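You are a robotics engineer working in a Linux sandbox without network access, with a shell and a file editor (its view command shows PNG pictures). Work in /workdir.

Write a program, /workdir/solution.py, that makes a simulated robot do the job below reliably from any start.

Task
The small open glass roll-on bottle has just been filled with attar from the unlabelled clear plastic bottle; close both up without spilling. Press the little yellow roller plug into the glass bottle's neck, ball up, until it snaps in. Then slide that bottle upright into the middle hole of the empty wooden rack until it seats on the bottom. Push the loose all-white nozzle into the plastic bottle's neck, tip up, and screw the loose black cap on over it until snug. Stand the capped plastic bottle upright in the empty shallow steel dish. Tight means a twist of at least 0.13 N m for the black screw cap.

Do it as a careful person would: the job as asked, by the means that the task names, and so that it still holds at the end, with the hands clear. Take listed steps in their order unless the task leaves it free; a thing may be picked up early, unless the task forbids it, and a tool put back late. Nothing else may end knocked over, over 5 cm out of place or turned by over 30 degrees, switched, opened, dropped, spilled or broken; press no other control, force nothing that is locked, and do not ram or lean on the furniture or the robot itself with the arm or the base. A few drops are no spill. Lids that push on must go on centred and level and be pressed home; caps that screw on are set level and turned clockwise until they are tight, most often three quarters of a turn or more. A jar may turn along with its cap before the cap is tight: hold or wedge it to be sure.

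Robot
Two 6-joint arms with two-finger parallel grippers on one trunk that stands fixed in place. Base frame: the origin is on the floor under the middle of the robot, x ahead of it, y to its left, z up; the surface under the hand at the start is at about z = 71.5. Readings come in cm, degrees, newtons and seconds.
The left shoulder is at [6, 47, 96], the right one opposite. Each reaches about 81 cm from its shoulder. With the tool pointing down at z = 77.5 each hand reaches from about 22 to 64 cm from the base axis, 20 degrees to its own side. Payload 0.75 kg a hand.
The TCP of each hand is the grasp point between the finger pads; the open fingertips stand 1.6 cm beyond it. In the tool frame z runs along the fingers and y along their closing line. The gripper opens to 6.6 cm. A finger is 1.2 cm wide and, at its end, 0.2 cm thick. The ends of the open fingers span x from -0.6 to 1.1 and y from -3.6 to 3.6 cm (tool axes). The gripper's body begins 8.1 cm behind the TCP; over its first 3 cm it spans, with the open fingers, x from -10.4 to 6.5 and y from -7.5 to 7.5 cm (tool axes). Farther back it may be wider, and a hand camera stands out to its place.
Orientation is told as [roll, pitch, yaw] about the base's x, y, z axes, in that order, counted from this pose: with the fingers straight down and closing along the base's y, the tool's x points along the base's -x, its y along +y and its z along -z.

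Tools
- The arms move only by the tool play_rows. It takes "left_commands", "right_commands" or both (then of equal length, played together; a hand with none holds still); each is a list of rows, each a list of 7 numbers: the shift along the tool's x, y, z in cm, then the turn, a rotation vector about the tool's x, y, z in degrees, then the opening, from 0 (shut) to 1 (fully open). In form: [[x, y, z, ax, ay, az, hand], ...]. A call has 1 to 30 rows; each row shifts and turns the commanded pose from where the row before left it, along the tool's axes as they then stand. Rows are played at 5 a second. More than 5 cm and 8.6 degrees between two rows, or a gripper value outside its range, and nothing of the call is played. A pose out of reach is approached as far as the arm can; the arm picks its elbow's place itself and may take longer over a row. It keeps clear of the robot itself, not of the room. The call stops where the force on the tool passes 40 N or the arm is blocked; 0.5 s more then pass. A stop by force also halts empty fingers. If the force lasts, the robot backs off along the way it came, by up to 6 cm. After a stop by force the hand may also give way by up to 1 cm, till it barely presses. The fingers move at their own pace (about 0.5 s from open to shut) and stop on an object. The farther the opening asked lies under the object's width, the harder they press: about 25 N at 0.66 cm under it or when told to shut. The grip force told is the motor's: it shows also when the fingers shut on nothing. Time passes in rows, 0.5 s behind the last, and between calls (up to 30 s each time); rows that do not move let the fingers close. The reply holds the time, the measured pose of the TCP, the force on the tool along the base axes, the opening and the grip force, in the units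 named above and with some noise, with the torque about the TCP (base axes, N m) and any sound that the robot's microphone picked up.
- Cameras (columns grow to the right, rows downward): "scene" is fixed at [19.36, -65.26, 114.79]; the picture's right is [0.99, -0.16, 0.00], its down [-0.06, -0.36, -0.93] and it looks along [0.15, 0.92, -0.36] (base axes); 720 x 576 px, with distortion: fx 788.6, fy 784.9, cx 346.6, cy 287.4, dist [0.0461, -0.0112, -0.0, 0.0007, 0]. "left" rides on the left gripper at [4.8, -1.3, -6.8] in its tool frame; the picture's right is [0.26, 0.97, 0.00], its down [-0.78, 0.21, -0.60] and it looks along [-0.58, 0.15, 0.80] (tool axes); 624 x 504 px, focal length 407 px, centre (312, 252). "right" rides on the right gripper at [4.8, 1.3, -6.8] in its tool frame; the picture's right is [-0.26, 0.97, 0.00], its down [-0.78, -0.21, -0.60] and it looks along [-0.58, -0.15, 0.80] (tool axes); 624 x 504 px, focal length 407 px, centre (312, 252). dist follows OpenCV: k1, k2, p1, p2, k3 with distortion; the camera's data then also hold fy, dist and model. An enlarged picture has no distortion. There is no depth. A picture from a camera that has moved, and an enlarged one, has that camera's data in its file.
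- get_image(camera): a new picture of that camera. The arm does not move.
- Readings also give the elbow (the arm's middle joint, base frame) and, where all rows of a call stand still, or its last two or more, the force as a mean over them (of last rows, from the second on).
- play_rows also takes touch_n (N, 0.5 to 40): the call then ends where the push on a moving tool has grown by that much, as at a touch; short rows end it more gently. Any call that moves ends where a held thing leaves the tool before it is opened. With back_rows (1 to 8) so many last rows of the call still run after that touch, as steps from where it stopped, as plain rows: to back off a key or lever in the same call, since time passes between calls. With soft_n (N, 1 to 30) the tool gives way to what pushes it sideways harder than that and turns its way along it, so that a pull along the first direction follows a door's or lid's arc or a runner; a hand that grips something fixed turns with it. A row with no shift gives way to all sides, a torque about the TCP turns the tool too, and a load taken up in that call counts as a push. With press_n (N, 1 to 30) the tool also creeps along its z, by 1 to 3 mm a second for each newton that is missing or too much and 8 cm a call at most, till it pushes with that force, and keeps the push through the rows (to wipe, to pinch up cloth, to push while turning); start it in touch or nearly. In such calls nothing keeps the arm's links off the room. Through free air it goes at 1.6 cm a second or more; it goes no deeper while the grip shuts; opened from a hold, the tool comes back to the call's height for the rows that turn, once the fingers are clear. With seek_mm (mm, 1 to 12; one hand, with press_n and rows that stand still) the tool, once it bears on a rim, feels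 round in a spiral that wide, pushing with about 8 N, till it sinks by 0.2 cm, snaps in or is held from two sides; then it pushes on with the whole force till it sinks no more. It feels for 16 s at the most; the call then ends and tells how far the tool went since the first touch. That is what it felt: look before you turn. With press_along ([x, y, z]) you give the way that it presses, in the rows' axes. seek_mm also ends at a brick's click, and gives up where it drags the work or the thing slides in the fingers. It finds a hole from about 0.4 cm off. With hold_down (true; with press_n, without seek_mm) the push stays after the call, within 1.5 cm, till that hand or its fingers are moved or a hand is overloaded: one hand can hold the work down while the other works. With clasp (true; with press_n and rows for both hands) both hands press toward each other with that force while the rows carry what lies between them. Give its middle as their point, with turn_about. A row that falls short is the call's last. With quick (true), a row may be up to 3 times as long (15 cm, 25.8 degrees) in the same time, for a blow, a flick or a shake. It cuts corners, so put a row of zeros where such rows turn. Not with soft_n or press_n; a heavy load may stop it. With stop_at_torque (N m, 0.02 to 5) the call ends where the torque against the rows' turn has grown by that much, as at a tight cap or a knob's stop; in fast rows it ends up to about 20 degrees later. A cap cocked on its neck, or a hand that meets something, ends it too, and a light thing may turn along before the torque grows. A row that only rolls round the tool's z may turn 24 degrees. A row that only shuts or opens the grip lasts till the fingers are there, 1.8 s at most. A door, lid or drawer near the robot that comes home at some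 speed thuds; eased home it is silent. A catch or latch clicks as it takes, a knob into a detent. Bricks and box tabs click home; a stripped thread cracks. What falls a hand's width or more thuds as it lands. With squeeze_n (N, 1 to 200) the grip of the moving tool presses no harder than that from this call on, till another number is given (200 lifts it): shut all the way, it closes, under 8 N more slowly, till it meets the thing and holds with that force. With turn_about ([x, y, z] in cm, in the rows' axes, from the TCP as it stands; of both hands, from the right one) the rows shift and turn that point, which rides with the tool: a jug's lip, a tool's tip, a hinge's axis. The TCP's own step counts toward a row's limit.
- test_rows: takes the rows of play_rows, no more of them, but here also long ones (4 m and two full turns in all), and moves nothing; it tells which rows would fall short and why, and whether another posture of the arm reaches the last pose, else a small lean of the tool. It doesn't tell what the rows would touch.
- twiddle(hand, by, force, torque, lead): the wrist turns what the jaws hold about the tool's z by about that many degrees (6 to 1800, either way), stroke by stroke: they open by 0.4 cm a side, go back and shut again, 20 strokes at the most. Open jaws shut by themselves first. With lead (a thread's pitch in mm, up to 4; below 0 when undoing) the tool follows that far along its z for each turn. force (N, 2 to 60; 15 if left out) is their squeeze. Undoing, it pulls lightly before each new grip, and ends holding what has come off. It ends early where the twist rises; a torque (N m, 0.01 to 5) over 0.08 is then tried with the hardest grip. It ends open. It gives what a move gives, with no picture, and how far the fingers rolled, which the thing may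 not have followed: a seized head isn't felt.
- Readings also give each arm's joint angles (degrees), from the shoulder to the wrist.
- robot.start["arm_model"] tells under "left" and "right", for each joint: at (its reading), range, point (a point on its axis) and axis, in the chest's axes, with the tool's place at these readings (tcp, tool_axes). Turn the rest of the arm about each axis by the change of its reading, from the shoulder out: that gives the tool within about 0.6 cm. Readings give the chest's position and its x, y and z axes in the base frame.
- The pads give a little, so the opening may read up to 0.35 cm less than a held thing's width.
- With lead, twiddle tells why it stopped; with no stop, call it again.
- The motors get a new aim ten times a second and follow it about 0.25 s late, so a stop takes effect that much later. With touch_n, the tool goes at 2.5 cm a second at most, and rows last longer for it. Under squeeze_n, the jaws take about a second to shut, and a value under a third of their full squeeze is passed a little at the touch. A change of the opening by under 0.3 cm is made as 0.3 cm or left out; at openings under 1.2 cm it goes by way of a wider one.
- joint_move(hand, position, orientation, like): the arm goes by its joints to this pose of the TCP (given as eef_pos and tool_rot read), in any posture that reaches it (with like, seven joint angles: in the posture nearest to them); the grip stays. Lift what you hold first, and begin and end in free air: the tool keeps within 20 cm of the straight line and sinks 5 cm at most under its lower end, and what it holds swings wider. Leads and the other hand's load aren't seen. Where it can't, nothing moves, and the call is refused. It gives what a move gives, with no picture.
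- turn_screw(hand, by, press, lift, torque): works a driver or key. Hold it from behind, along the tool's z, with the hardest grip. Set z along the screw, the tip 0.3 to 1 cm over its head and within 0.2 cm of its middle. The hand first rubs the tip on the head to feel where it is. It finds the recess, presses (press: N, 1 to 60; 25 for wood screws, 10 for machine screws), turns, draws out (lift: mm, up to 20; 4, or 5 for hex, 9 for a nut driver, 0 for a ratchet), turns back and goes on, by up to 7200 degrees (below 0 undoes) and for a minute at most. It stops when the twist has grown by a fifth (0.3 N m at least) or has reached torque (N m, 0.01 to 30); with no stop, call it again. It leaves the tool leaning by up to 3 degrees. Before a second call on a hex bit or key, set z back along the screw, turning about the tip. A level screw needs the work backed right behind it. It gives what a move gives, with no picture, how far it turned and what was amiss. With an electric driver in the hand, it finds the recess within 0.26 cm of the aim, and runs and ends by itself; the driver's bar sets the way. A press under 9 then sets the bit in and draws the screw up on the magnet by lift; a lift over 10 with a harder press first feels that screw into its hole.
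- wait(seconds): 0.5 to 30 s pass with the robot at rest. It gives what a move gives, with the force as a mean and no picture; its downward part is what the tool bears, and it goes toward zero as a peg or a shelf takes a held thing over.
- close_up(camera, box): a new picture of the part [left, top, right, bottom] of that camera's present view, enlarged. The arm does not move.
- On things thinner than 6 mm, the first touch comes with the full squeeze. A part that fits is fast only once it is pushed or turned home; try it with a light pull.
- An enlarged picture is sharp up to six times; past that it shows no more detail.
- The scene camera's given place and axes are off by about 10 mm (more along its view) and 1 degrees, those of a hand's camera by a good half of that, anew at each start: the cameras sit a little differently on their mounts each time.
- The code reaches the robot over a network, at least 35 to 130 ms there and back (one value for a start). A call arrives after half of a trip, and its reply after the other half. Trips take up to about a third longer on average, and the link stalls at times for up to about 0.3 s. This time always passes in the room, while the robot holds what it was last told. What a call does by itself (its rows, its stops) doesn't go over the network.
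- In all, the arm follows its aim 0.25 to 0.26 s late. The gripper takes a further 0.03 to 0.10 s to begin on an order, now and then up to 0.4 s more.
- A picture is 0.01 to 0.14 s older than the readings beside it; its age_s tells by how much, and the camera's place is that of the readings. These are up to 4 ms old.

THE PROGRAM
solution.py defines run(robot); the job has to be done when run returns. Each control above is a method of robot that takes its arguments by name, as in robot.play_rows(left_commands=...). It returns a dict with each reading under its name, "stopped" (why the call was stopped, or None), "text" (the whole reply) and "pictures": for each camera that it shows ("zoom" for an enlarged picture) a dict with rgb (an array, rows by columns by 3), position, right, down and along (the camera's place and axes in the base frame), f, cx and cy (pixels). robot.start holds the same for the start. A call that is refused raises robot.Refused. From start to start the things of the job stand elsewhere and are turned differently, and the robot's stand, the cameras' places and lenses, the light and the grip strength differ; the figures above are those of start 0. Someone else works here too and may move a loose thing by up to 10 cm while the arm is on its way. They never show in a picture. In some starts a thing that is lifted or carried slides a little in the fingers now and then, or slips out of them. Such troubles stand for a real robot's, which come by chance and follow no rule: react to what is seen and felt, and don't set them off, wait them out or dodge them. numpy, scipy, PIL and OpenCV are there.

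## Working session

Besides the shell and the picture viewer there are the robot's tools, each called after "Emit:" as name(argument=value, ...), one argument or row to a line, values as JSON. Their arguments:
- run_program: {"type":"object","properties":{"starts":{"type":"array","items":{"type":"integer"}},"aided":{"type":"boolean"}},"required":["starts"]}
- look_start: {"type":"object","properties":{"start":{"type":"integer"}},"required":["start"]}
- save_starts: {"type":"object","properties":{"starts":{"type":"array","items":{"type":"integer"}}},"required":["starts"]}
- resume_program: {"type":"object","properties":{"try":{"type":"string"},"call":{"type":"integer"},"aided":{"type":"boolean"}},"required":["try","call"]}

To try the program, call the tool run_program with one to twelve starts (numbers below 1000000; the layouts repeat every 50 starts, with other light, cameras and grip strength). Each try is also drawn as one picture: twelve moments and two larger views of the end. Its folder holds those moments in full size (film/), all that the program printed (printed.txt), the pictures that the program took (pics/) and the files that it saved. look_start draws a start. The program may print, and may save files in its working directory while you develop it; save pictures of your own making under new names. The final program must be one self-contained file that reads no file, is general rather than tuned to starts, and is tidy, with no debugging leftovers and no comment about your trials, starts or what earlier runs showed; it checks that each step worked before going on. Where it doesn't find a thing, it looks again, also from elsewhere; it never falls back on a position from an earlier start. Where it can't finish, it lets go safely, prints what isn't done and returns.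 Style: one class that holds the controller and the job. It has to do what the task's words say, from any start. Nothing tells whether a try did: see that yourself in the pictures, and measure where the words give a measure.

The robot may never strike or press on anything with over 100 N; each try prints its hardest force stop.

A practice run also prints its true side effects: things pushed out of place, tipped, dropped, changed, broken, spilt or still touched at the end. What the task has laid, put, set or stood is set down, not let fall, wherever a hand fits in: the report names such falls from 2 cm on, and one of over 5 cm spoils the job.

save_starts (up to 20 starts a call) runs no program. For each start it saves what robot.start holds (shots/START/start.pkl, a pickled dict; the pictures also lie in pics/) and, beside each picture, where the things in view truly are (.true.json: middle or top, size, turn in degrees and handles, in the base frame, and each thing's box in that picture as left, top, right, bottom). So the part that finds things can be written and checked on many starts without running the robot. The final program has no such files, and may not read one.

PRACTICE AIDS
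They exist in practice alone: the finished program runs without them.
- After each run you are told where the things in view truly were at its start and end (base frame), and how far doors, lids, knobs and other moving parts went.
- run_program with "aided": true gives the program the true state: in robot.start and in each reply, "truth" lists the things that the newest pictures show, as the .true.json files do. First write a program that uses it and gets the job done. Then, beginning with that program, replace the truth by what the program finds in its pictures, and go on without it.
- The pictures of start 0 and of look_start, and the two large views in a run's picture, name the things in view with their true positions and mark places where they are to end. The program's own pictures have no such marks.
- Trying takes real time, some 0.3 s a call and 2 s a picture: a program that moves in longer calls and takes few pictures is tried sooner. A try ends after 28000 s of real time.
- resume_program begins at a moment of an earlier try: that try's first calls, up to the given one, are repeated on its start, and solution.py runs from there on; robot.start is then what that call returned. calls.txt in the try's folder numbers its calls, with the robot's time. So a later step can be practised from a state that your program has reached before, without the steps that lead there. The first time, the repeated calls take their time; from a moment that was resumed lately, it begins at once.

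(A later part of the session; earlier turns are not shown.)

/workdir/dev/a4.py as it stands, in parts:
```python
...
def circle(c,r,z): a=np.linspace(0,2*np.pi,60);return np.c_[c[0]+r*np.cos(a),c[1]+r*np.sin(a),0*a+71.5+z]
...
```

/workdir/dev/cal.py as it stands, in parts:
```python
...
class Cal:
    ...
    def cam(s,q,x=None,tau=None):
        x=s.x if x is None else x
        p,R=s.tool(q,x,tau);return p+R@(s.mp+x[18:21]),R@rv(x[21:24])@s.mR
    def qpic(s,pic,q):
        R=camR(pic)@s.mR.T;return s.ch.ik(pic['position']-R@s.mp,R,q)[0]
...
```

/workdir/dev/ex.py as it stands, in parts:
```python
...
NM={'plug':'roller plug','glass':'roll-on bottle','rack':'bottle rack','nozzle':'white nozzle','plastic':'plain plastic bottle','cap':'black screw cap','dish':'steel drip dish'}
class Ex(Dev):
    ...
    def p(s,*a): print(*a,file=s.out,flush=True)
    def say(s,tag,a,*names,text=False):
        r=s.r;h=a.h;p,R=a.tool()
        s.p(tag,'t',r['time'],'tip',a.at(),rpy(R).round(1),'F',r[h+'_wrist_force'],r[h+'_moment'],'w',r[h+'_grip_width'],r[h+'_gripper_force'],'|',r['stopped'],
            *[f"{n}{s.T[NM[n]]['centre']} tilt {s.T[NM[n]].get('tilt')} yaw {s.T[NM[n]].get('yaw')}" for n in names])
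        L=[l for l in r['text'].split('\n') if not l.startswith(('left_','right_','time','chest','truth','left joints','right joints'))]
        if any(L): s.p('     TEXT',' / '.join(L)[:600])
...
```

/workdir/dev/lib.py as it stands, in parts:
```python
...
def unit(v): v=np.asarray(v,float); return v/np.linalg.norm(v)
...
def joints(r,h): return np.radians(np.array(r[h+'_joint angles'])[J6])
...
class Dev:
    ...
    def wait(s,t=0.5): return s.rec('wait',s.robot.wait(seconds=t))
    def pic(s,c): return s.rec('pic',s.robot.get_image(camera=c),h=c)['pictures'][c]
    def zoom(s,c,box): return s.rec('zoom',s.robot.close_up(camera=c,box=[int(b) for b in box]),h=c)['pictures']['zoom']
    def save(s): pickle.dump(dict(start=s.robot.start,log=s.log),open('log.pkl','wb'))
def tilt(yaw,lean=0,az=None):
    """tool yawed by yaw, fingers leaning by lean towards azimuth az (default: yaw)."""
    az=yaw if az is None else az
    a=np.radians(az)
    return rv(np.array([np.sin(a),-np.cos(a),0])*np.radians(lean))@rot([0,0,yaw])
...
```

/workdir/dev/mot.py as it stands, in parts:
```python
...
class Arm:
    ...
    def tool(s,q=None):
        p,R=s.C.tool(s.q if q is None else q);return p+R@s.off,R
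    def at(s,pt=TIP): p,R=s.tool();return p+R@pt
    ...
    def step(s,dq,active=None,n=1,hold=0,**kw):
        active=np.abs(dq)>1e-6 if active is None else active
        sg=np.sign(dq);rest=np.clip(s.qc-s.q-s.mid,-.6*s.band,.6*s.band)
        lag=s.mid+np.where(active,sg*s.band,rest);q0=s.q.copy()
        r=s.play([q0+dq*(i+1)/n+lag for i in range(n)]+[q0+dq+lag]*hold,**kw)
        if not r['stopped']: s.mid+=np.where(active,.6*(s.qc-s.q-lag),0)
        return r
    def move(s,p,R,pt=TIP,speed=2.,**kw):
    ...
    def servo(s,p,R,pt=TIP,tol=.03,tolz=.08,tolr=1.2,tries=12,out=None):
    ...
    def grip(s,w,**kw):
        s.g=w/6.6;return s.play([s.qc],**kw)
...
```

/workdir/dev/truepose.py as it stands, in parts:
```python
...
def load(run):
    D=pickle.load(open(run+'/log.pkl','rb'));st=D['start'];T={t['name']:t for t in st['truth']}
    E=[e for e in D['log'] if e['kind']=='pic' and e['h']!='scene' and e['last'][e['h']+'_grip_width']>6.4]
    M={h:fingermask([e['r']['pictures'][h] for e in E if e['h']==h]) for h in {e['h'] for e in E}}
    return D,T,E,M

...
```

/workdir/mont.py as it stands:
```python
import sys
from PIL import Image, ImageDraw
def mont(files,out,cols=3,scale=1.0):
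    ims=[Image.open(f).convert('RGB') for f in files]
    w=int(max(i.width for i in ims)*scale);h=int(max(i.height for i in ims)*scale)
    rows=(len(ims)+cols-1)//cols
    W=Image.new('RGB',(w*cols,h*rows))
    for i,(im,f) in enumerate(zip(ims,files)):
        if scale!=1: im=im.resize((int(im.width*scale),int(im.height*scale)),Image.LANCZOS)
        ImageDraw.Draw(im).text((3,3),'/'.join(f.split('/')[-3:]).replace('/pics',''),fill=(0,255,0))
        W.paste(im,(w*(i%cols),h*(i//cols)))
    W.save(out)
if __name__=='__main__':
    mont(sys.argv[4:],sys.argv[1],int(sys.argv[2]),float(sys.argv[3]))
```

View /workdir/m1.png

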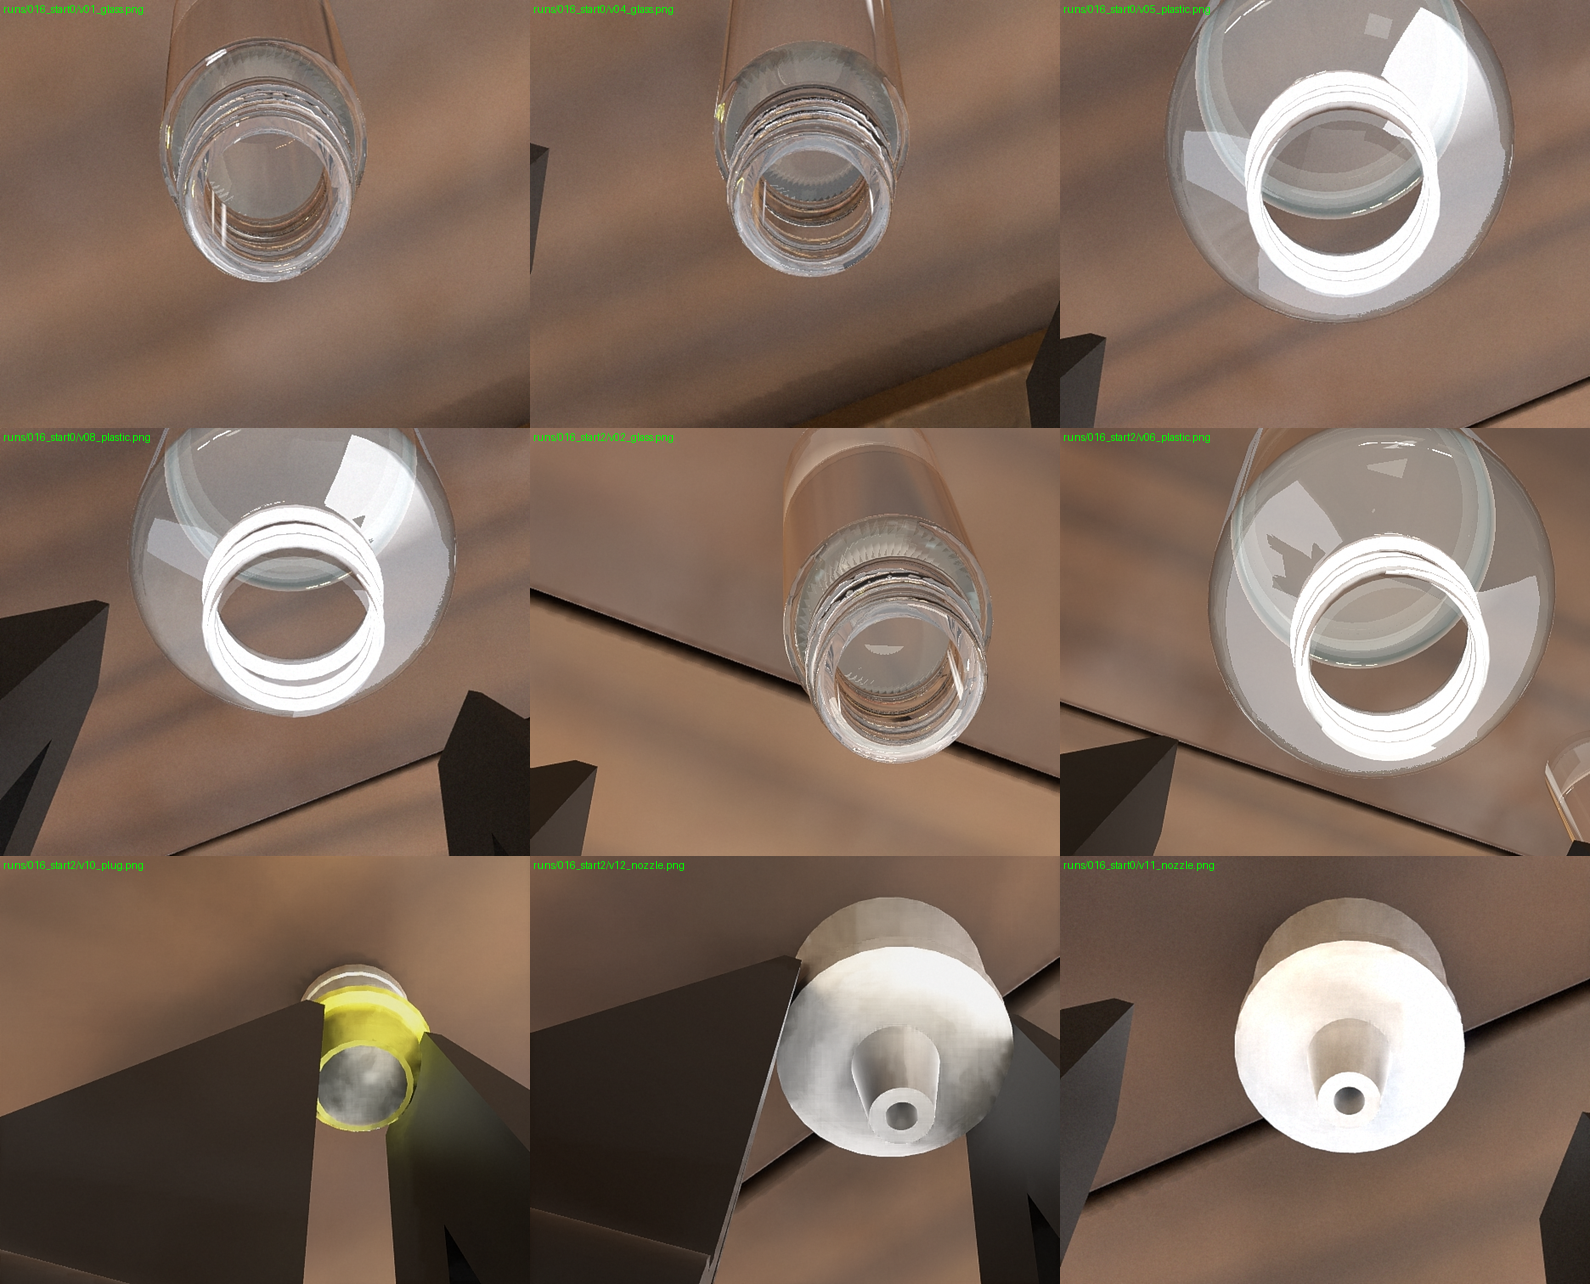

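```bash
cd /workdir && cat > dev/vis.py <<'EOF'
import sys; sys.path.insert(0,'/workdir/dev')
from cal import *
import cv2
from scipy.ndimage import map_coordinates as mc
class View:
    def __init__(s,pic,pos,R):
        s.rgb=pic['rgb'];s.f=pic['f'];s.c=np.array([pic['cx'],pic['cy']])-.5;s.pos=pos;s.R=R
    def px(s,P):
        c=(np.asarray(P,float)-s.pos)@s.R;return s.c+s.f*c[...,:2]/c[...,2:]
def views(run,S,kinds=('zoom',)):
    D=pickle.load(open(run+'/log.pkl','rb'));st=D['start'];X=pickle.load(open(f'/workdir/dev/cal_{S}.pkl','rb'));out=[]
    for e in D['log']:
        if e['kind'] in kinds and e['h']!='scene':
            h=e['h'];C=Cal(st,h,X[h]);pic=e['r']['pictures']['zoom' if e['kind']=='zoom' else h]
            v=View(pic,*C.cam(C.qpic(pic,joints(e['last'],h))));v.T={t['name']:t for t in e['r'].get('truth',[])};v.last=e['last'];v.h=h;out.append(v)
    return out
def ringpts(v,c,r,z,a,A=np.eye(3)):
    """a: angle from the side that faces the camera"""
    d=A.T@(v.pos-c);a=np.radians(a)+np.arctan2(d[1],d[0])
    return c+np.stack([r*np.cos(a),r*np.sin(a),z+0*a],-1)@A.T
EOF
cat > dev/a8.py <<'EOF'
from vis import *
# rectified top views at a given height
from PIL import Image
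V=views('runs/016_start0',0);W=views('runs/016_start2',2)
def rect(v,name,z,half,n=520):
    c=np.array(v.T[name]['centre']);d=unit((v.pos-c)[:2]);e=np.array([-d[1],d[0]]);t=np.linspace(-half,half,n)
    P=np.dstack([c[0]-t[:,None]*d[0]-t[None]*e[0],c[1]-t[:,None]*d[1]-t[None]*e[1],np.full((n,n),71.5+z)]);u=v.px(P).astype(np.float32)
    im=cv2.remap(v.rgb,u[...,0],u[...,1],cv2.INTER_CUBIC)
    for k in range(-20,21):
        x=int(round((n-1)/2+k*.1/half*(n-1)/2));L=8 if k%5 else 16
        cv2.line(im,(x,n//2-L//2),(x,n//2+L//2),(255,0,0),1);cv2.line(im,(n//2-L//2,x),(n//2+L//2,x),(255,0,0),1)
    return im
ims=[rect(V[0],'roll-on bottle',6.6,1.1),rect(W[3],'roll-on bottle',6.6,1.1),rect(V[7],'plain plastic bottle',7.85,1.8),rect(W[7],'plain plastic bottle',7.85,1.8),rect(V[8],'roller plug',1.45,1.),rect(W[8],'roller plug',.8,1.)]
Image.fromarray(np.vstack([np.hstack(ims[:3]),np.hstack(ims[3:])])).save('m1.png')
EOF
python3 dev/a8.py
```

```text
(no output)
```

View /workdir/m1.png

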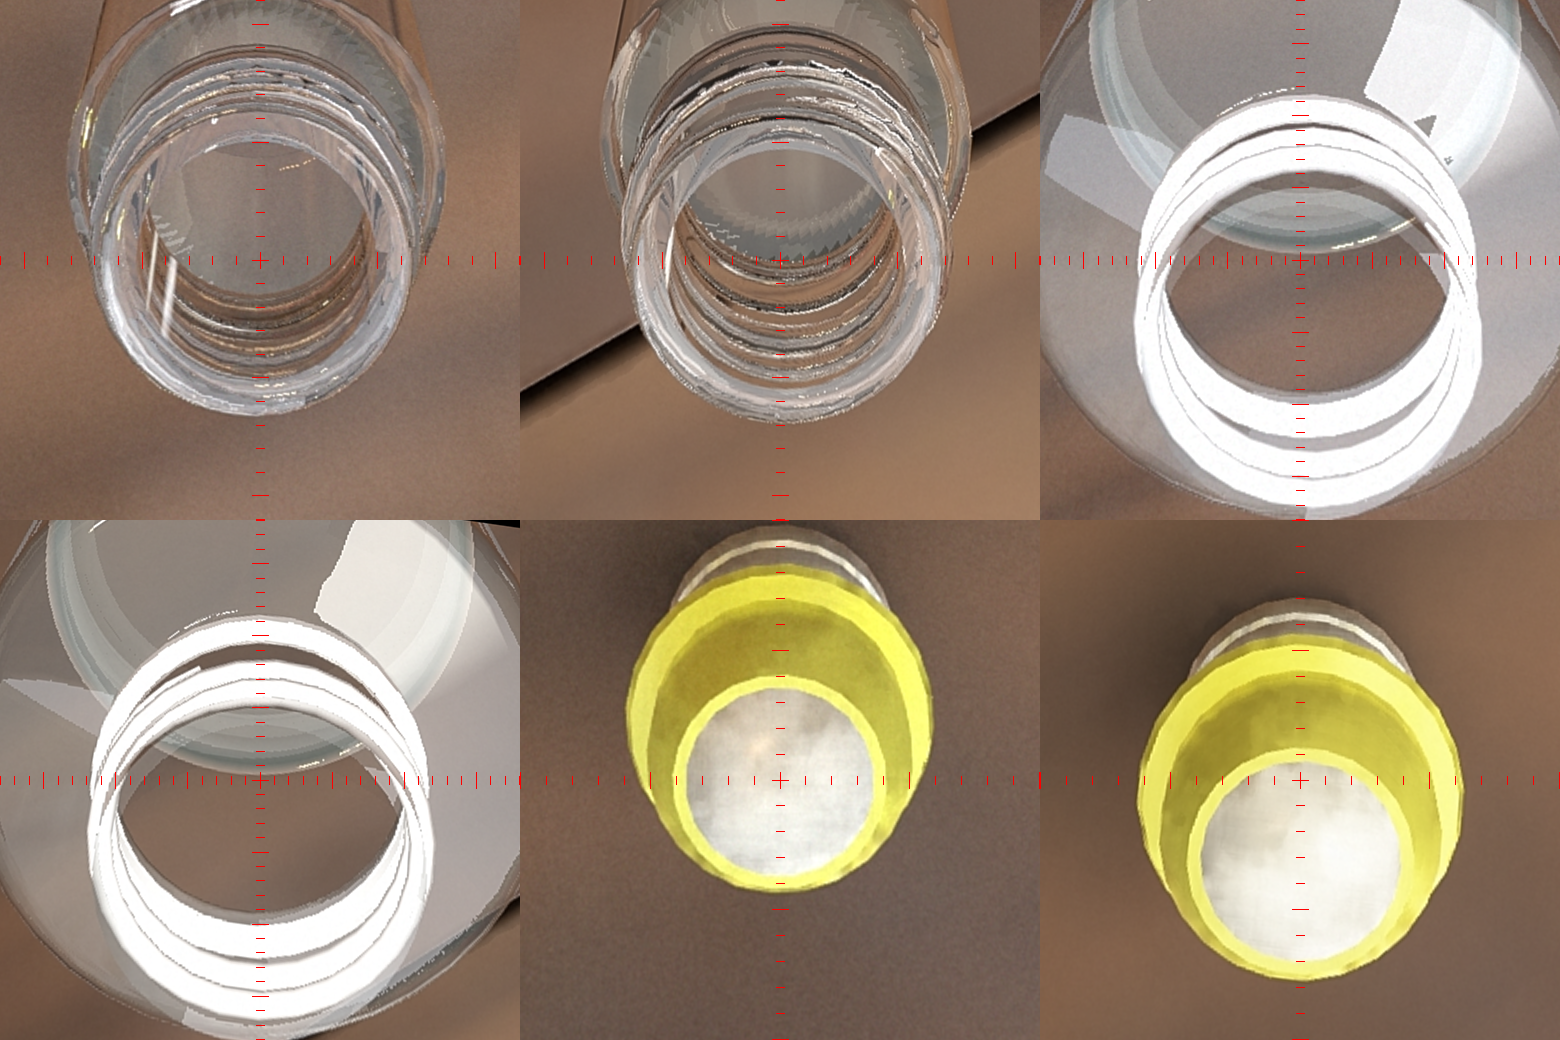

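```bash
cd /workdir && cat >> dev/vis.py <<'EOF'
def channel(v,name):
    f=v.rgb.astype(np.float32)
    if name=='yellow': return np.clip((np.minimum(f[...,0],f[...,1])-f[...,2])/(f.max(2)+25)*255,0,255)
    if name=='white': return np.maximum(f.min(2)-150,0)*2
    return f[...,2] if name=='blue' else f.mean(2)
def grad(v,name,sg):
    k=(name,sg);c=v.__dict__.setdefault('cache',{})
    if k not in c:
        g=cv2.GaussianBlur(channel(v,name),(0,0),sg);c[k]=np.dstack([cv2.Sobel(g,cv2.CV_32F,1,0),cv2.Sobel(g,cv2.CV_32F,0,1)])*(sg*2.5/8)
    return c[k]
def sample(im,u):
    sh=u.shape[:-1];u=u.reshape(-1,2).astype(np.float32);n=len(u);m=-(-n//1024)*1024;uu=np.zeros((m,2),np.float32);uu[:n]=u
    o=cv2.remap(im,uu.reshape(-1,1024,2),None,cv2.INTER_LINEAR,borderMode=cv2.BORDER_CONSTANT)
    return o.reshape((m,)+im.shape[2:])[:n].reshape(sh+im.shape[2:])
def outline(v,rings,c,A=np.eye(3),step=6):
    out=[]
    for r,z,a0,a1,ch,pol in rings:
        a=np.arange(a0,a1+.1,step);P=ringpts(v,c,r,z,a,A);u=v.px(P);t=v.px(ringpts(v,c,r,z,a+1,A))-u
        n=np.c_[t[:,1],-t[:,0]];n/=np.linalg.norm(n,axis=1)[:,None];n*=np.sign(((v.px(ringpts(v,c,r*1.02,z,a,A))-u)*n).sum(1))[:,None]
        out.append((P,n*-pol,ch))
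    return out
def score(v,O,shifts,sg,g0=25,mask=None):
    s=0
    for P,n,ch in O:
        u=v.px(P[None]+shifts[:,None]);e=np.tanh((sample(grad(v,ch,sg),u)*n).sum(-1)/g0)
        if mask is not None: e=e*(1-sample(mask,u))
        s=s+e.sum(1)
    return s/sum(len(o[0]) for o in O)
def grid(h,st,hz=0,sz=1):
    t=np.arange(-h,h+1e-9,st);return np.stack(np.meshgrid(t,t,np.arange(-hz,hz+1e-9,sz)),-1).reshape(-1,3)
def find(v,rings,c,h=.4,hz=0,mask=None,A=np.eye(3)):
    c=np.array(c,float);ray=(c+[0,0,rings[0][1]]-v.pos);px=np.linalg.norm(ray)/v.f;ray/=ray[2]
    for sg,hh,st,z,sz in((3,h,3*px,hz,max(hz/3,1e-3)),(1.5,4*px,px,hz/2,max(hz/6,1e-3)),(1.2,px,px/4,hz/6,max(hz/18,1e-3))):
        G=grid(hh,st,z,sz);G=G*[1,1,0]+G[:,2:]*ray;s=score(v,outline(v,rings,c,A),G,sg,mask=mask);c=c+G[s.argmax()]
    return c,s.max()
def draw(v,rings,c,A=np.eye(3),im=None):
    im=v.rgb.copy() if im is None else im
    for P,n,ch in outline(v,rings,c,A):
        for u in v.px(P): cv2.circle(im,(int(u[0]*16),int(u[1]*16)),20,(255,0,0),-1,cv2.LINE_AA,4)
    return im
GLASS=[(.655,6.57,100,260,'blue',1),(.5,6.6,-180,174,'blue',-1)]
PLUG=[(.36,1.45,-180,174,'yellow',-1),(.42,1.45,120,240,'yellow',1),(.62,.72,-70,70,'yellow',1)]
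NOZZLE=[(1.,1.27,-180,174,'grey',1),(.12,2.15,-180,168,'grey',-1)]
PLASTIC=[(1.2,7.8,-70,70,'white',1),(1.0,7.75,120,240,'white',-1)]
def learn(VV,name,rings,free_z=()):
    from scipy.optimize import minimize
    rings=[list(r) for r in rings]
    for it in range(3):
        C=[find(v,rings,np.r_[v.T[name]['centre'][:2],71.5]) for v in VV]
        for k,r in enumerate(rings):
            best=(-9,)
            for dr in np.arange(-.05,.051,.005):
              for dz in (np.arange(-.15,.151,.025) if k in free_z else [0]):
                rr=[(r[0]+dr,r[1]+dz,*r[2:])];s=np.mean([score(v,outline(v,rr,c),np.zeros((1,3)),1.2)[0] for v,(c,_) in zip(VV,C)])
                if s>best[0]: best=(s,dr,dz)
            r[0]=round(r[0]+best[1],3);r[1]=round(r[1]+best[2],3)
            if it==2: print('  ',r,round(best[0],2))
    for v,(c,s) in zip(VV,C): print(name,c-np.r_[v.T[name]['centre'][:2],71.5],round(s,2),'free z',find(v,rings,c,.1,.3)[0]-c)
    return rings,C
EOF
cat > dev/a8.py <<'EOF'
from vis import *
from PIL import Image
np.set_printoptions(precision=3)
V=views('runs/016_start0',0);W=views('runs/016_start2',2);ims=[]
for name,rings,VV,fz in(('roll-on bottle',GLASS,V[:4]+W[:4],()),('plain plastic bottle',PLASTIC,V[4:8]+W[4:8],()),('roller plug',PLUG,V[8:10]+W[8:10],(2,)),('white nozzle',NOZZLE,V[10:12]+W[10:12],(1,))):
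    r,C=learn(VV,name,rings,fz)
    ims+=[draw(VV[i],r,C[i][0]) for i in (1,-1)]
Image.fromarray(np.vstack([np.hstack(ims[:4]),np.hstack(ims[4:])])).resize((1664,672),Image.LANCZOS).save('m1.png')
EOF
time python3 dev/a8.py
```

```text
   [np.float64(0.665), 6.57, 100, 260, 'blue', 1] 0.87
   [np.float64(0.505), 6.6, -180, 174, 'blue', -1] 0.8
roll-on bottle [-0.002 -0.012  0.   ] 0.75 free z [-0.022  0.001  0.083]
roll-on bottle [-0.009  0.003  0.   ] 0.79 free z [-0.012 -0.014  0.05 ]
roll-on bottle [-0.049  0.034  0.   ] 0.75 free z [ 0.002 -0.039  0.083]
roll-on bottle [ 0.003 -0.039  0.   ] 0.84 free z [-0. -0.  0.]
roll-on bottle [0.058 0.001 0.   ] 0.82 free z [-0.018  0.008  0.067]
roll-on bottle [0.025 0.028 0.   ] 0.85 free z [-0.01  -0.007  0.033]
roll-on bottle [-0.023  0.014  0.   ] 0.93 free z [-0.001 -0.008  0.017]
roll-on bottle [0.051 0.004 0.   ] 0.87 free z [-0.001  0.001  0.   ]
   [np.float64(1.185), 7.8, -70, 70, 'white', 1] 0.98
   [np.float64(0.985), 7.75, 120, 240, 'white', -1] 1.0
plain plastic bottle [0.122 0.002 0.   ] 0.94 free z [-0.008  0.001  0.033]
plain plastic bottle [0.058 0.084 0.   ] 1.0 free z [ 0.004  0.003 -0.017]
plain plastic bottle [-0.004  0.129  0.   ] 1.0 free z [ 0.     0.012 -0.033]
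plain plastic bottle [0.094 0.003 0.   ] 1.0 free z [ 0.022 -0.009 -0.067]
plain plastic bottle [ 0.065 -0.028  0.   ] 1.0 free z [ 0.019  0.002 -0.05 ]
plain plastic bottle [0.068 0.004 0.   ] 1.0 free z [ 0.005  0.003 -0.017]
plain plastic bottle [-0.016  0.059  0.   ] 1.0 free z [ 0.001  0.033 -0.083]
plain plastic bottle [ 0.071 -0.056  0.   ] 1.0 free z [ 0.02  -0.006 -0.05 ]
   [np.float64(0.36), 1.45, -180, 174, 'yellow', -1] 0.95
   [np.float64(0.43), 1.45, 120, 240, 'yellow', 1] 0.81
   [np.float64(0.61), np.float64(0.87), -70, 70, 'yellow', 1] 0.83
roller plug [ 0.014 -0.007  0.   ] 0.96 free z [-0.044  0.021  0.1  ]
roller plug [ 0.044 -0.044  0.   ] 0.87 free z [ 0.052 -0.024 -0.1  ]
roller plug [ 0.02  -0.009  0.   ] 0.94 free z [-0.032  0.021  0.083]
roller plug [-0.037  0.042  0.   ] 0.81 free z [ 0.015 -0.009 -0.033]
   [np.float64(0.985), 1.27, -180, 174, 'grey', 1] 0.88
   [np.float64(0.12), np.float64(2.175), -180, 168, 'grey', -1] 0.98
white nozzle [-0.001 -0.018  0.   ] 1.0 free z [-0.014  0.007  0.033]
white nozzle [0.021 0.038 0.   ] 0.84 free z [0. 0. 0.]
white nozzle [ 0.021 -0.016  0.   ] 1.0 free z [ 0.006 -0.004 -0.017]
white nozzle [-0.009 -0.024  0.   ] 0.9 free z [ 0.002 -0.002  0.   ]
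real	0m3.575s
user	0m3.480s
sys	0m0.263s
```

View /workdir/m1.png

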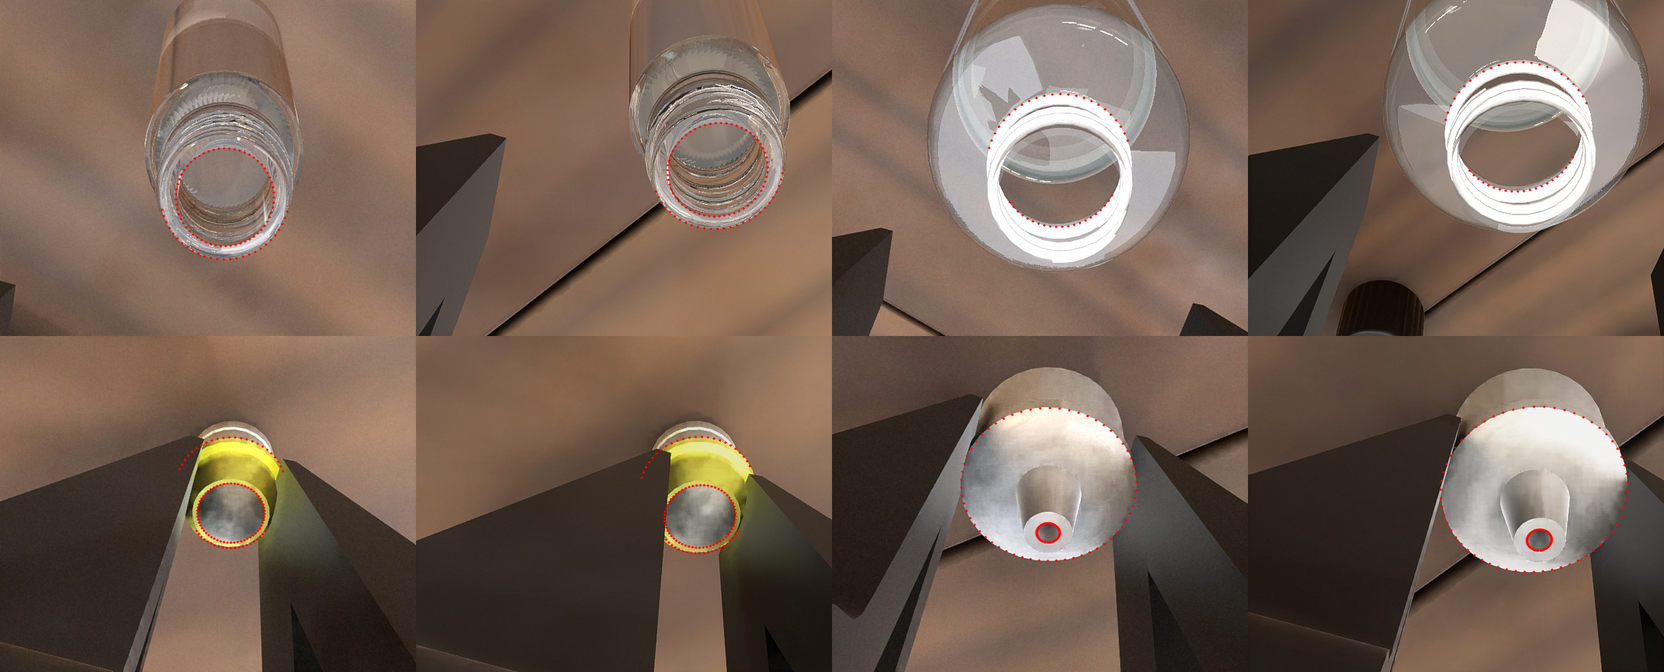

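```bash
cd /workdir
cat >> dev/vis.py <<'EOF'
GLASS=[(.665,6.6,100,260,'blue',1),(.505,6.63,-180,174,'blue',-1)]
PLUG=[(.36,1.5,-180,174,'yellow',-1),(.43,1.5,120,240,'yellow',1)]
NOZZLE=[(.985,1.27,-180,174,'grey',1),(.12,2.175,-180,168,'grey',-1)]
PLASTIC=[(1.185,7.95,-70,70,'white',1),(.985,7.9,120,240,'white',-1)]
def look(d,a,tag,P,size):
    """zoom on P with the calibrated camera"""
    h=a.h;pos,R=a.C.cam(a.q);c=(np.array(P)-pos)@R;u=np.array([312,252])+407.1*c[:2]/c[2];w=max(size*407.1/np.linalg.norm(c)/2,42);u=np.clip(u,[w*1.24,w],[624-w*1.24,504-w])
    pic=d.zoom(h,[u[0]-w*1.238,u[1]-w,u[0]+w*1.238,u[1]+w]);a.q=a.C.qpic(pic,a.q);v=View(pic,*a.C.cam(a.q));v.tag=tag;return v
def keep(d,v,*L):
    from PIL import Image
    im=None
    for rings,c in L: im=draw(v,rings,c,im=im)
    d.k+=1;Image.fromarray(im).save(f'v{d.k:02d}_{v.tag}.png')
EOF
cat > solution.py <<'EOF'
import sys; sys.path.insert(0,'/workdir/dev')
from ex import *
from vis import *
def run(robot):
    np.set_printoptions(precision=3)
    d=Ex(robot);h='left';S=0 if d.c('plug')[0]>40 else 2;rng=np.random.default_rng(S)
    d.jm('right',[25,-45,100],R0);R=tilt(-40 if S==0 else -55);pl=d.c('plug');gl=d.c('glass')
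    d.jm(h,[pl[0],pl[1],88],R);a=Arm(d,h,S);a.grip(3.)
    a.move([pl[0],pl[1],75],R);a.servo([pl[0],pl[1],74],R,tol=.05,tolz=.3)
    a.move([pl[0],pl[1],72.7],R,speed=.5);a.servo([pl[0],pl[1],72.56],R,tol=.06,tolz=.05)
    a.grip(0);d.wait(.5);v=look(d,a,'grip',pl,3);c,s=find(v,PLUG,np.r_[pl[:2],71.5]);keep(d,v,(PLUG,c));p,R1=a.tool();pt=R1.T@(c-p);d.say('grip',a,'plug');d.p(pt,s)
    a.move([pl[0],pl[1],81],R,pt);g=np.r_[gl[:2],71.5];NEAR=[(.505,6.63,-60,60,'blue',-1)]
    for k in range(14):
        a.move(g+[0,0,7.6]-R[:,0]*1.3,R,pt);d.wait(.5);v=look(d,a,'neck',g+[0,0,7],3.5);g,s=find(v,GLASS,g,.25);p,R1=a.tool();c,s2=find(v,PLUG,p+R1@pt,.1);keep(d,v,(GLASS,g),(PLUG,c))
        top=g+[0,0,6.6];up=.3
        _,_,J,_,_=a.ch.fk(a.q,True);arc=J[:3,1]+np.cross(J[3:,1],R1@pt);arc=arc/-arc[2]
        tg=top-arc*up
        a.move(tg+[0,0,.2],R,pt,speed=.7);n,e=a.servo(tg,R,pt,tol=.03,tolz=.1,tries=20);e0=a.at(pt)-top
        tr=[]
        for i in range(4):
            dq=np.zeros(6);dq[1]=(.35 if i==0 else .2)/np.hypot(*(top[:2]-[6,47]));a.step(dq);tr.append(a.at(pt)-top)
            if tr[-1][2]<-.2 or (i and tr[-1][2]<.05 and tr[-2][2]-tr[-1][2]<.03): break
        d.p(k,'g',g[:2],round(s,2),'pt',(R1.T@(c-p)-pt)[:2],'n',n,'pred',(e0+arc*e0[2])[:2],'trace',*tr,'Fz',d.r[h+'_wrist_force'][2],d.T[NM['glass']]['tilt'],d.r['stopped'])
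        a.move(a.at(pt)+[0,0,1],R,pt,speed=.5)
    d.save()
EOF
```

```text
(no output)
```

Emit:
run_program(
  starts=[0,2],
  aided=true,
)

```text
start 0: the program ran to its end; ended at 197 s after 246 calls; force stops 0; side effects: vial/roller is still touched; picture: runs/017_start0/film.png
truly, at the start (base frame, cm): roller plug middle [43.0, 11.0, 72.3], turned -90.0 degrees; roll-on bottle middle [44.4, 16.1, 74.8], turned 35.0 degrees; third rack hole top [53.0, 11.0, 72.3], turned -90.0 degrees; plain plastic bottle middle [30.7, 6.2, 76.1], turned 74.0 degrees; steel drip dish middle [49.5, -6.0, 72.4], turned -90.0 degrees; black screw cap middle [38.0, -11.0, 72.8], turned -90.0 degrees; white nozzle middle [38.0, 15.0, 72.6], turned -90.0 degrees; bottle rack middle [53.0, 11.0, 73.0], turned -90.0 degrees; tester card middle [58.0, -14.0, 71.5], turned -95.0 degrees; felt pen middle [56.4, 26.1, 71.9], turned 8.0 degrees; syringe middle [63.5, 27.2, 72.4], turned -96.0 degrees; syringe plunger middle [63.4, 25.4, 72.4], slid to -0.0 (shut 0.0, open 5.8); gold cap middle [55.0, 50.2, 73.0], turned -90.0 degrees; small glass beaker middle [59.0, -28.0, 74.4], turned -90.0 degrees; gold cap middle [57.5, 51.0, 73.0], turned -90.0 degrees; gold cap middle [56.0, 53.1, 73.0], turned -90.0 degrees
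truly, at the end (base frame, cm): roller plug middle [44.6, 15.9, 79.4], turned -86.0 degrees; roll-on bottle middle [44.4, 16.1, 74.8], turned 35.0 degrees; third rack hole top [53.0, 11.0, 72.3], turned -90.0 degrees; plain plastic bottle middle [30.7, 6.2, 76.1], turned 74.0 degrees; steel drip dish middle [49.5, -6.0, 72.4], turned -90.0 degrees; bottle rack middle [53.0, 11.0, 73.0], turned -90.0 degrees; felt pen middle [56.4, 26.1, 71.9], turned 8.0 degrees; syringe plunger middle [63.4, 25.4, 72.4], slid to -0.0 (shut 0.0, open 5.8); syringe middle [63.5, 27.2, 72.4], turned -96.0 degrees; black screw cap middle [38.0, -11.0, 72.8], turned -90.0 degrees; tester card middle [36.0, -50.0, 71.5], turned -90.0 degrees; tester card middle [58.0, -14.0, 71.5], turned -95.0 degrees; gold cap middle [55.0, 50.2, 73.0], turned -90.0 degrees; steel cap dish middle [57.5, 51.0, 72.3], turned -90.0 degrees; gold cap middle [56.0, 53.1, 73.0], turned -90.0 degrees; kitchen scale tare button middle [54.9, -61.0, 73.4], slid to -0.0 (shut 0.0, open 0.2)
truly, parts that move: syringe plunger slides from 0 (shut) to 58 (open) mm: -0 at the start, -0 to -0 on the way, -0 at the end; kitchen scale tare button slides from 0 (shut) to 2 (open) mm: -0 at the start, -0 to -0 on the way, -0 at the end
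jm right [ 25 -45 100] [0. 0. 0.] -> [25.05, -44.92, 99.78] [0.0, 1.1, 0.1] [8.5, 3.1, 5.2] 2.1 None
jm left [43. 11. 88.] [  0.   0. -40.] -> [42.6, 11.51, 87.31] [0.2, 1.5, -39.5] [-14.1, 13.4, -0.3] 3.5 None

start 2: the program ran to its end; ended at 205 s after 227 calls; force stops 0; side effects: vial/roller is still touched; picture: runs/017_start2/film.png
truly, at the start (base frame, cm): roller plug middle [38.0, 11.0, 72.3], turned -90.0 degrees; roll-on bottle middle [31.4, 4.3, 74.8], turned -174.0 degrees; third rack hole top [48.0, 11.0, 72.3], turned -90.0 degrees; plain plastic bottle middle [28.3, -2.3, 76.1], turned 171.0 degrees; steel drip dish middle [44.1, -6.0, 72.4], turned 89.0 degrees; black screw cap middle [33.0, -11.0, 72.8], turned -90.0 degrees; white nozzle middle [33.0, 15.0, 72.6], turned -90.0 degrees; tester card middle [53.0, -14.0, 71.5], turned -95.0 degrees; small glass beaker middle [54.0, -28.0, 74.4], turned -90.0 degrees; bottle rack middle [48.0, 11.0, 73.0], turned -90.0 degrees; small steel funnel middle [64.0, -23.5, 73.5], turned -90.0 degrees
truly, at the end (base frame, cm): roller plug middle [31.4, 4.3, 79.3], turned -96.0 degrees; roll-on bottle middle [31.4, 4.3, 74.8], turned -174.0 degrees; third rack hole top [48.0, 11.0, 72.3], turned -90.0 degrees; plain plastic bottle middle [28.3, -2.3, 76.1], turned 171.0 degrees; steel drip dish middle [44.1, -6.0, 72.4], turned 89.0 degrees; white nozzle middle [33.0, 15.0, 72.6], turned -90.0 degrees; black screw cap middle [33.0, -11.0, 72.8], turned -90.0 degrees; bottle rack middle [48.0, 11.0, 73.0], turned -90.0 degrees; tester card middle [31.0, -50.0, 71.5], turned -90.0 degrees; tester card middle [53.0, -14.0, 71.5], turned -95.0 degrees; felt pen middle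 [51.4, 26.1, 71.9], turned 8.0 degrees; syringe plunger middle [58.4, 25.3, 72.4], slid to -0.0 (shut 0.0, open 5.8); syringe middle [58.6, 27.2, 72.4], turned -96.0 degrees; small glass beaker middle [54.0, -28.0, 74.4], turned -90.0 degrees; kitchen scale tare button middle [49.9, -61.0, 73.4], slid to -0.0 (shut 0.0, open 0.2); sponge middle [56.0, -39.5, 72.8]
truly, parts that move: kitchen scale tare button slides from 0 (shut) to 2 (open) mm: -0 at the start, -0 to -0 on the way, -0 at the end; syringe plunger slides from 0 (shut) to 58 (open) mm: -0 at the start, -0 to -0 on the way, -0 at the end
jm right [ 25 -45 100] [0. 0. 0.] -> [25.07, -44.92, 99.69] [-0.2, 1.2, -0.1] [12.7, 4.0, 5.4] 2.1 None
jm left [38. 11. 88.] [  0.   0. -55.] -> [37.87, 10.97, 87.84] [-0.2, 0.5, -54.9] [2.2, -3.7, 5.3] 3.8 None
```

```bash
cd /workdir && cat runs/017_start?/o.txt | sed 's/  */ /g' | cut -c1-260
```

```text
grip t 19.9 tip [43.039 11.048 72.509] [ 0.3 -0.1 -40. ] F [0.3, 0.2, 1.6] [-0.1, 0.02, 0.03] w 0.88 24.3 | None plug[43.0, 11.0, 72.3] tilt 0 yaw -90.0
[ 0.342 -0.032 2.689] 0.8692397762656477
0 g [44.404 16.1 ] 0.87 pt [ 0.015 -0.184] n 12 pred [-0.022 -0.008] trace [0.017 0.146 0.083] [-0.04 0.153 0.012] [-0.063 0.177 0.022] Fz 5.3 0 None
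1 g [44.385 16.083] 0.8 pt [-0.007 0.013] n 2 pred [ 0.02 -0.005] trace [ 0.003 0.045 -0.151] [-0.054 0.052 -0.381] Fz 5.4 0 None
2 g [44.391 16.062] 0.84 pt [-0.006 0.016] n 1 pred [-0.02 0.031] trace [-0.066 0.078 0.015] [-0.063 0.081 0.016] Fz 7.1 0 None
3 g [44.396 16.078] 0.81 pt [-0.01 0.016] n 7 pred [-0.01 0.03] trace [ 0.035 -0.091 0.146] [ 0.022 -0.088 0.096] [ 0.019 -0.094 0.096] [ 0.016 -0.091 0.095] Fz 7.2 0 None
4 g [44.39 16.068] 0.84 pt [0.008 0.002] n 1 pred [-0.012 0.013] trace [-0.053 0.061 -0.151] [-0.01 0.078 -0.22 ] Fz 5.0 0 None
5 g [44.391 16.106] 0.8 pt [0.026 0.006] n 13 pred [0.012 0.01 ] trace [-0.006 0.027 0.093] [0.004 0.027 0.093] [0.004 0.027 0.093] [0.001 0.021 0.082] Fz 8.1 0 None
6 g [44.377 16.086] 0.78 pt [ 0.017 -0.184] n 6 pred [ 0.022 -0.024] trace [0.1 0.012 0.082] [0.1 0.002 0.082] [ 0.107 -0.001 0.081] [ 0.107 -0.001 0.081] Fz 9.4 0 None
7 g [44.394 16.094] 0.83 pt [0.019 0.005] n 7 pred [ 0.006 -0.028] trace [-0.036 -0.091 0.093] [-0.026 -0.121 0.093] [-0.026 -0.111 0.093] [-0.016 -0.111 0.093] Fz 8.7 0 None
8 g [44.398 16.07 ] 0.82 pt [0.016 0.003] n 1 pred [ 0.031 -0.012] trace [ 0.109 -0.028 0.091] [ 0.133 -0.041 0.091] [ 0.246 -0.14 0.093] [ 0.256 -0.15 0.093] Fz 9.0 2 None
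9 g [44.391 16.07 ] 0.82 pt [0.003 0.01 ] n 7 pred [ 0.023 -0.005] trace [ 0.042 -0.012 0.067] [ 0.052 -0.012 0.067] [ 0.052 -0.012 0.067] [ 0.052 -0.012 0.067] Fz 8.6 0 None
10 g [44.396 16.062] 0.8 pt [0.007 0.007] n 20 pred [-0.052 -0.062] trace [-0.064 0.05 0.067] [-0.064 0.05 0.067] [-0.061 0.047 0.067] [-0.038 0.023 0.048] Fz 10.7 0 None
11 g [44.406 16.045] 0.85 pt [-0.021 0.01 ] n 1 pred [-0.043 0.017] trace [-0.057 -0.095 0.367] [-0.088 -0.099 0.299] [-0.169 -0.008 0.089] [-0.169 -0.008 0.089] Fz 7.3 0 None
12 g [44.396 16.051] 0.83 pt [-0.014 0.007] n 8 pred [-0.024 0.03 ] trace [ 0.096 -0.022 0.242] [0.103 0.013 0.152] [ 0.171 -0.039 0.074] [ 0.138 -0.015 0.073] Fz 5.9 0 None
13 g [44.396 16.063] 0.81 pt [-0.006 0.01 ] n 19 pred [-0.002 0.03 ] trace [ 0.149 -0.024 0.09 ] [ 0.172 -0.058 0.08 ] [ 0.182 -0.058 0.08 ] [ 0.199 -0.069 0.091] Fz 8.1 1 None
grip t 20.2 tip [37.993 10.964 72.528] [ 0.1 0.1 -55.3] F [3.9, -3.3, 2.5] [0.09, 0.14, 0.01] w 0.84 32.8 | None plug[38.0, 11.0, 72.3] tilt 0 yaw -90.0
[ 0.368 -0.018 2.708] 0.7769818827774186
0 g [31.44 4.268] 0.86 pt [ 0.088 -0.024] n 6 pred [-0.009 -0.028] trace [-0. -0.006 -0.007] [-0. -0.016 -0.006] Fz 9.6 0 None
1 g [31.422 4.273] 0.81 pt [0.003 0.004] n 3 pred [ 0.031 -0.049] trace [ 0.038 -0.101 0.164] [ 0.005 -0.037 -0.006] [ 0.009 -0.039 -0.006] Fz 6.2 0 None
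2 g [31.419 4.291] 0.81 pt [-0.002 0.006] n 9 pred [-0.011 -0.001] trace [-0.021 -0.03 0.014] [-0.021 -0.03 0.014] Fz 6.7 0 None
3 g [31.441 4.314] 0.79 pt [0.003 0.006] n 17 pred [ 0.03 -0.022] trace [ 0.056 -0.015 -0.005] [ 0.057 0.002 -0.006] Fz 6.1 0 None
4 g [31.44 4.264] 0.79 pt [0.004 0.004] n 6 pred [ 0.028 -0.002] trace [-0.036 -0.05 0.015] [-0.072 -0.003 0.005] Fz 6.4 0 None
5 g [31.444 4.273] 0.79 pt [ 0.057 -0.017] n 18 pred [-0.009 0.031] trace [ 0.031 -0.006 0.212] [-0.024 0.089 -0.019] [-0.024 0.079 -0.029] Fz 9.9 0 None
6 g [31.423 4.287] 0.8 pt [0.012 0.002] n 10 pred [-0.001 -0.02 ] trace [ 0.04 -0.071 0.083] [ 0.04 -0.091 0.003] [ 0.04 -0.091 0.013] Fz 5.8 0 None
7 g [31.427 4.307] 0.8 pt [0.001 0.009] n 5 pred [-0.021 -0.012] trace [-0.025 -0.072 0.134] [-0.037 -0.018 0.004] [-0.007 -0.028 0.004] Fz 8.0 0 None
8 g [31.429 4.3 ] 0.8 pt [0.004 0. ] n 2 pred [-0.031 0.025] trace [ 0.048 -0.054 0.054] [ 0.051 -0.098 0.004] [ 0.058 -0.104 0.004] Fz 4.9 0 None
9 g [31.446 4.299] 0.8 pt [ 0.006 -0.079] n 3 pred [ 0.015 -0.024] trace [-0.003 -0.007 0.002] [-0.007 -0.003 -0.008] Fz 6.1 0 None
10 g [31.423 4.301] 0.82 pt [0.011 0.003] n 2 pred [-0.03 0.045] trace [ 0.009 -0.026 0.193] [-0.054 -0.002 0.003] [-0.044 -0.002 -0.007] Fz 7.1 0 None
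11 g [31.408 4.292] 0.84 pt [-0.032 -0.181] n 2 pred [0.006 0.013] trace [ 0.075 -0.056 0.143] [ 0.012 0.004 -0.008] [ 0.026 0.001 -0.008] Fz 9.0 0 None
12 g [31.442 4.326] 0.81 pt [ 0.039 -0.019] n 10 pred [-0.036 0.02 ] trace [ 0.091 -0.09 0.193] [ 0.038 -0.069 0.002] [ 0.072 -0.123 0.002] Fz 10.4 0 None
13 g [31.442 4.302] 0.8 pt [ 0.004 -0.081] n 6 pred [-0.005 -0.011] trace [ 0.046 -0.113 0.161] [ 0.039 -0.076 0.071] [ 0.003 -0.039 -0.009] [ 0.003 -0.039 -0.009] Fz 8.9 0 None
```

```bash
cd /workdir
python3 mont.py m1.png 3 0.8 runs/017_start0/v0[123]* runs/017_start2/v0[123]*
```

```text
(no output)
```

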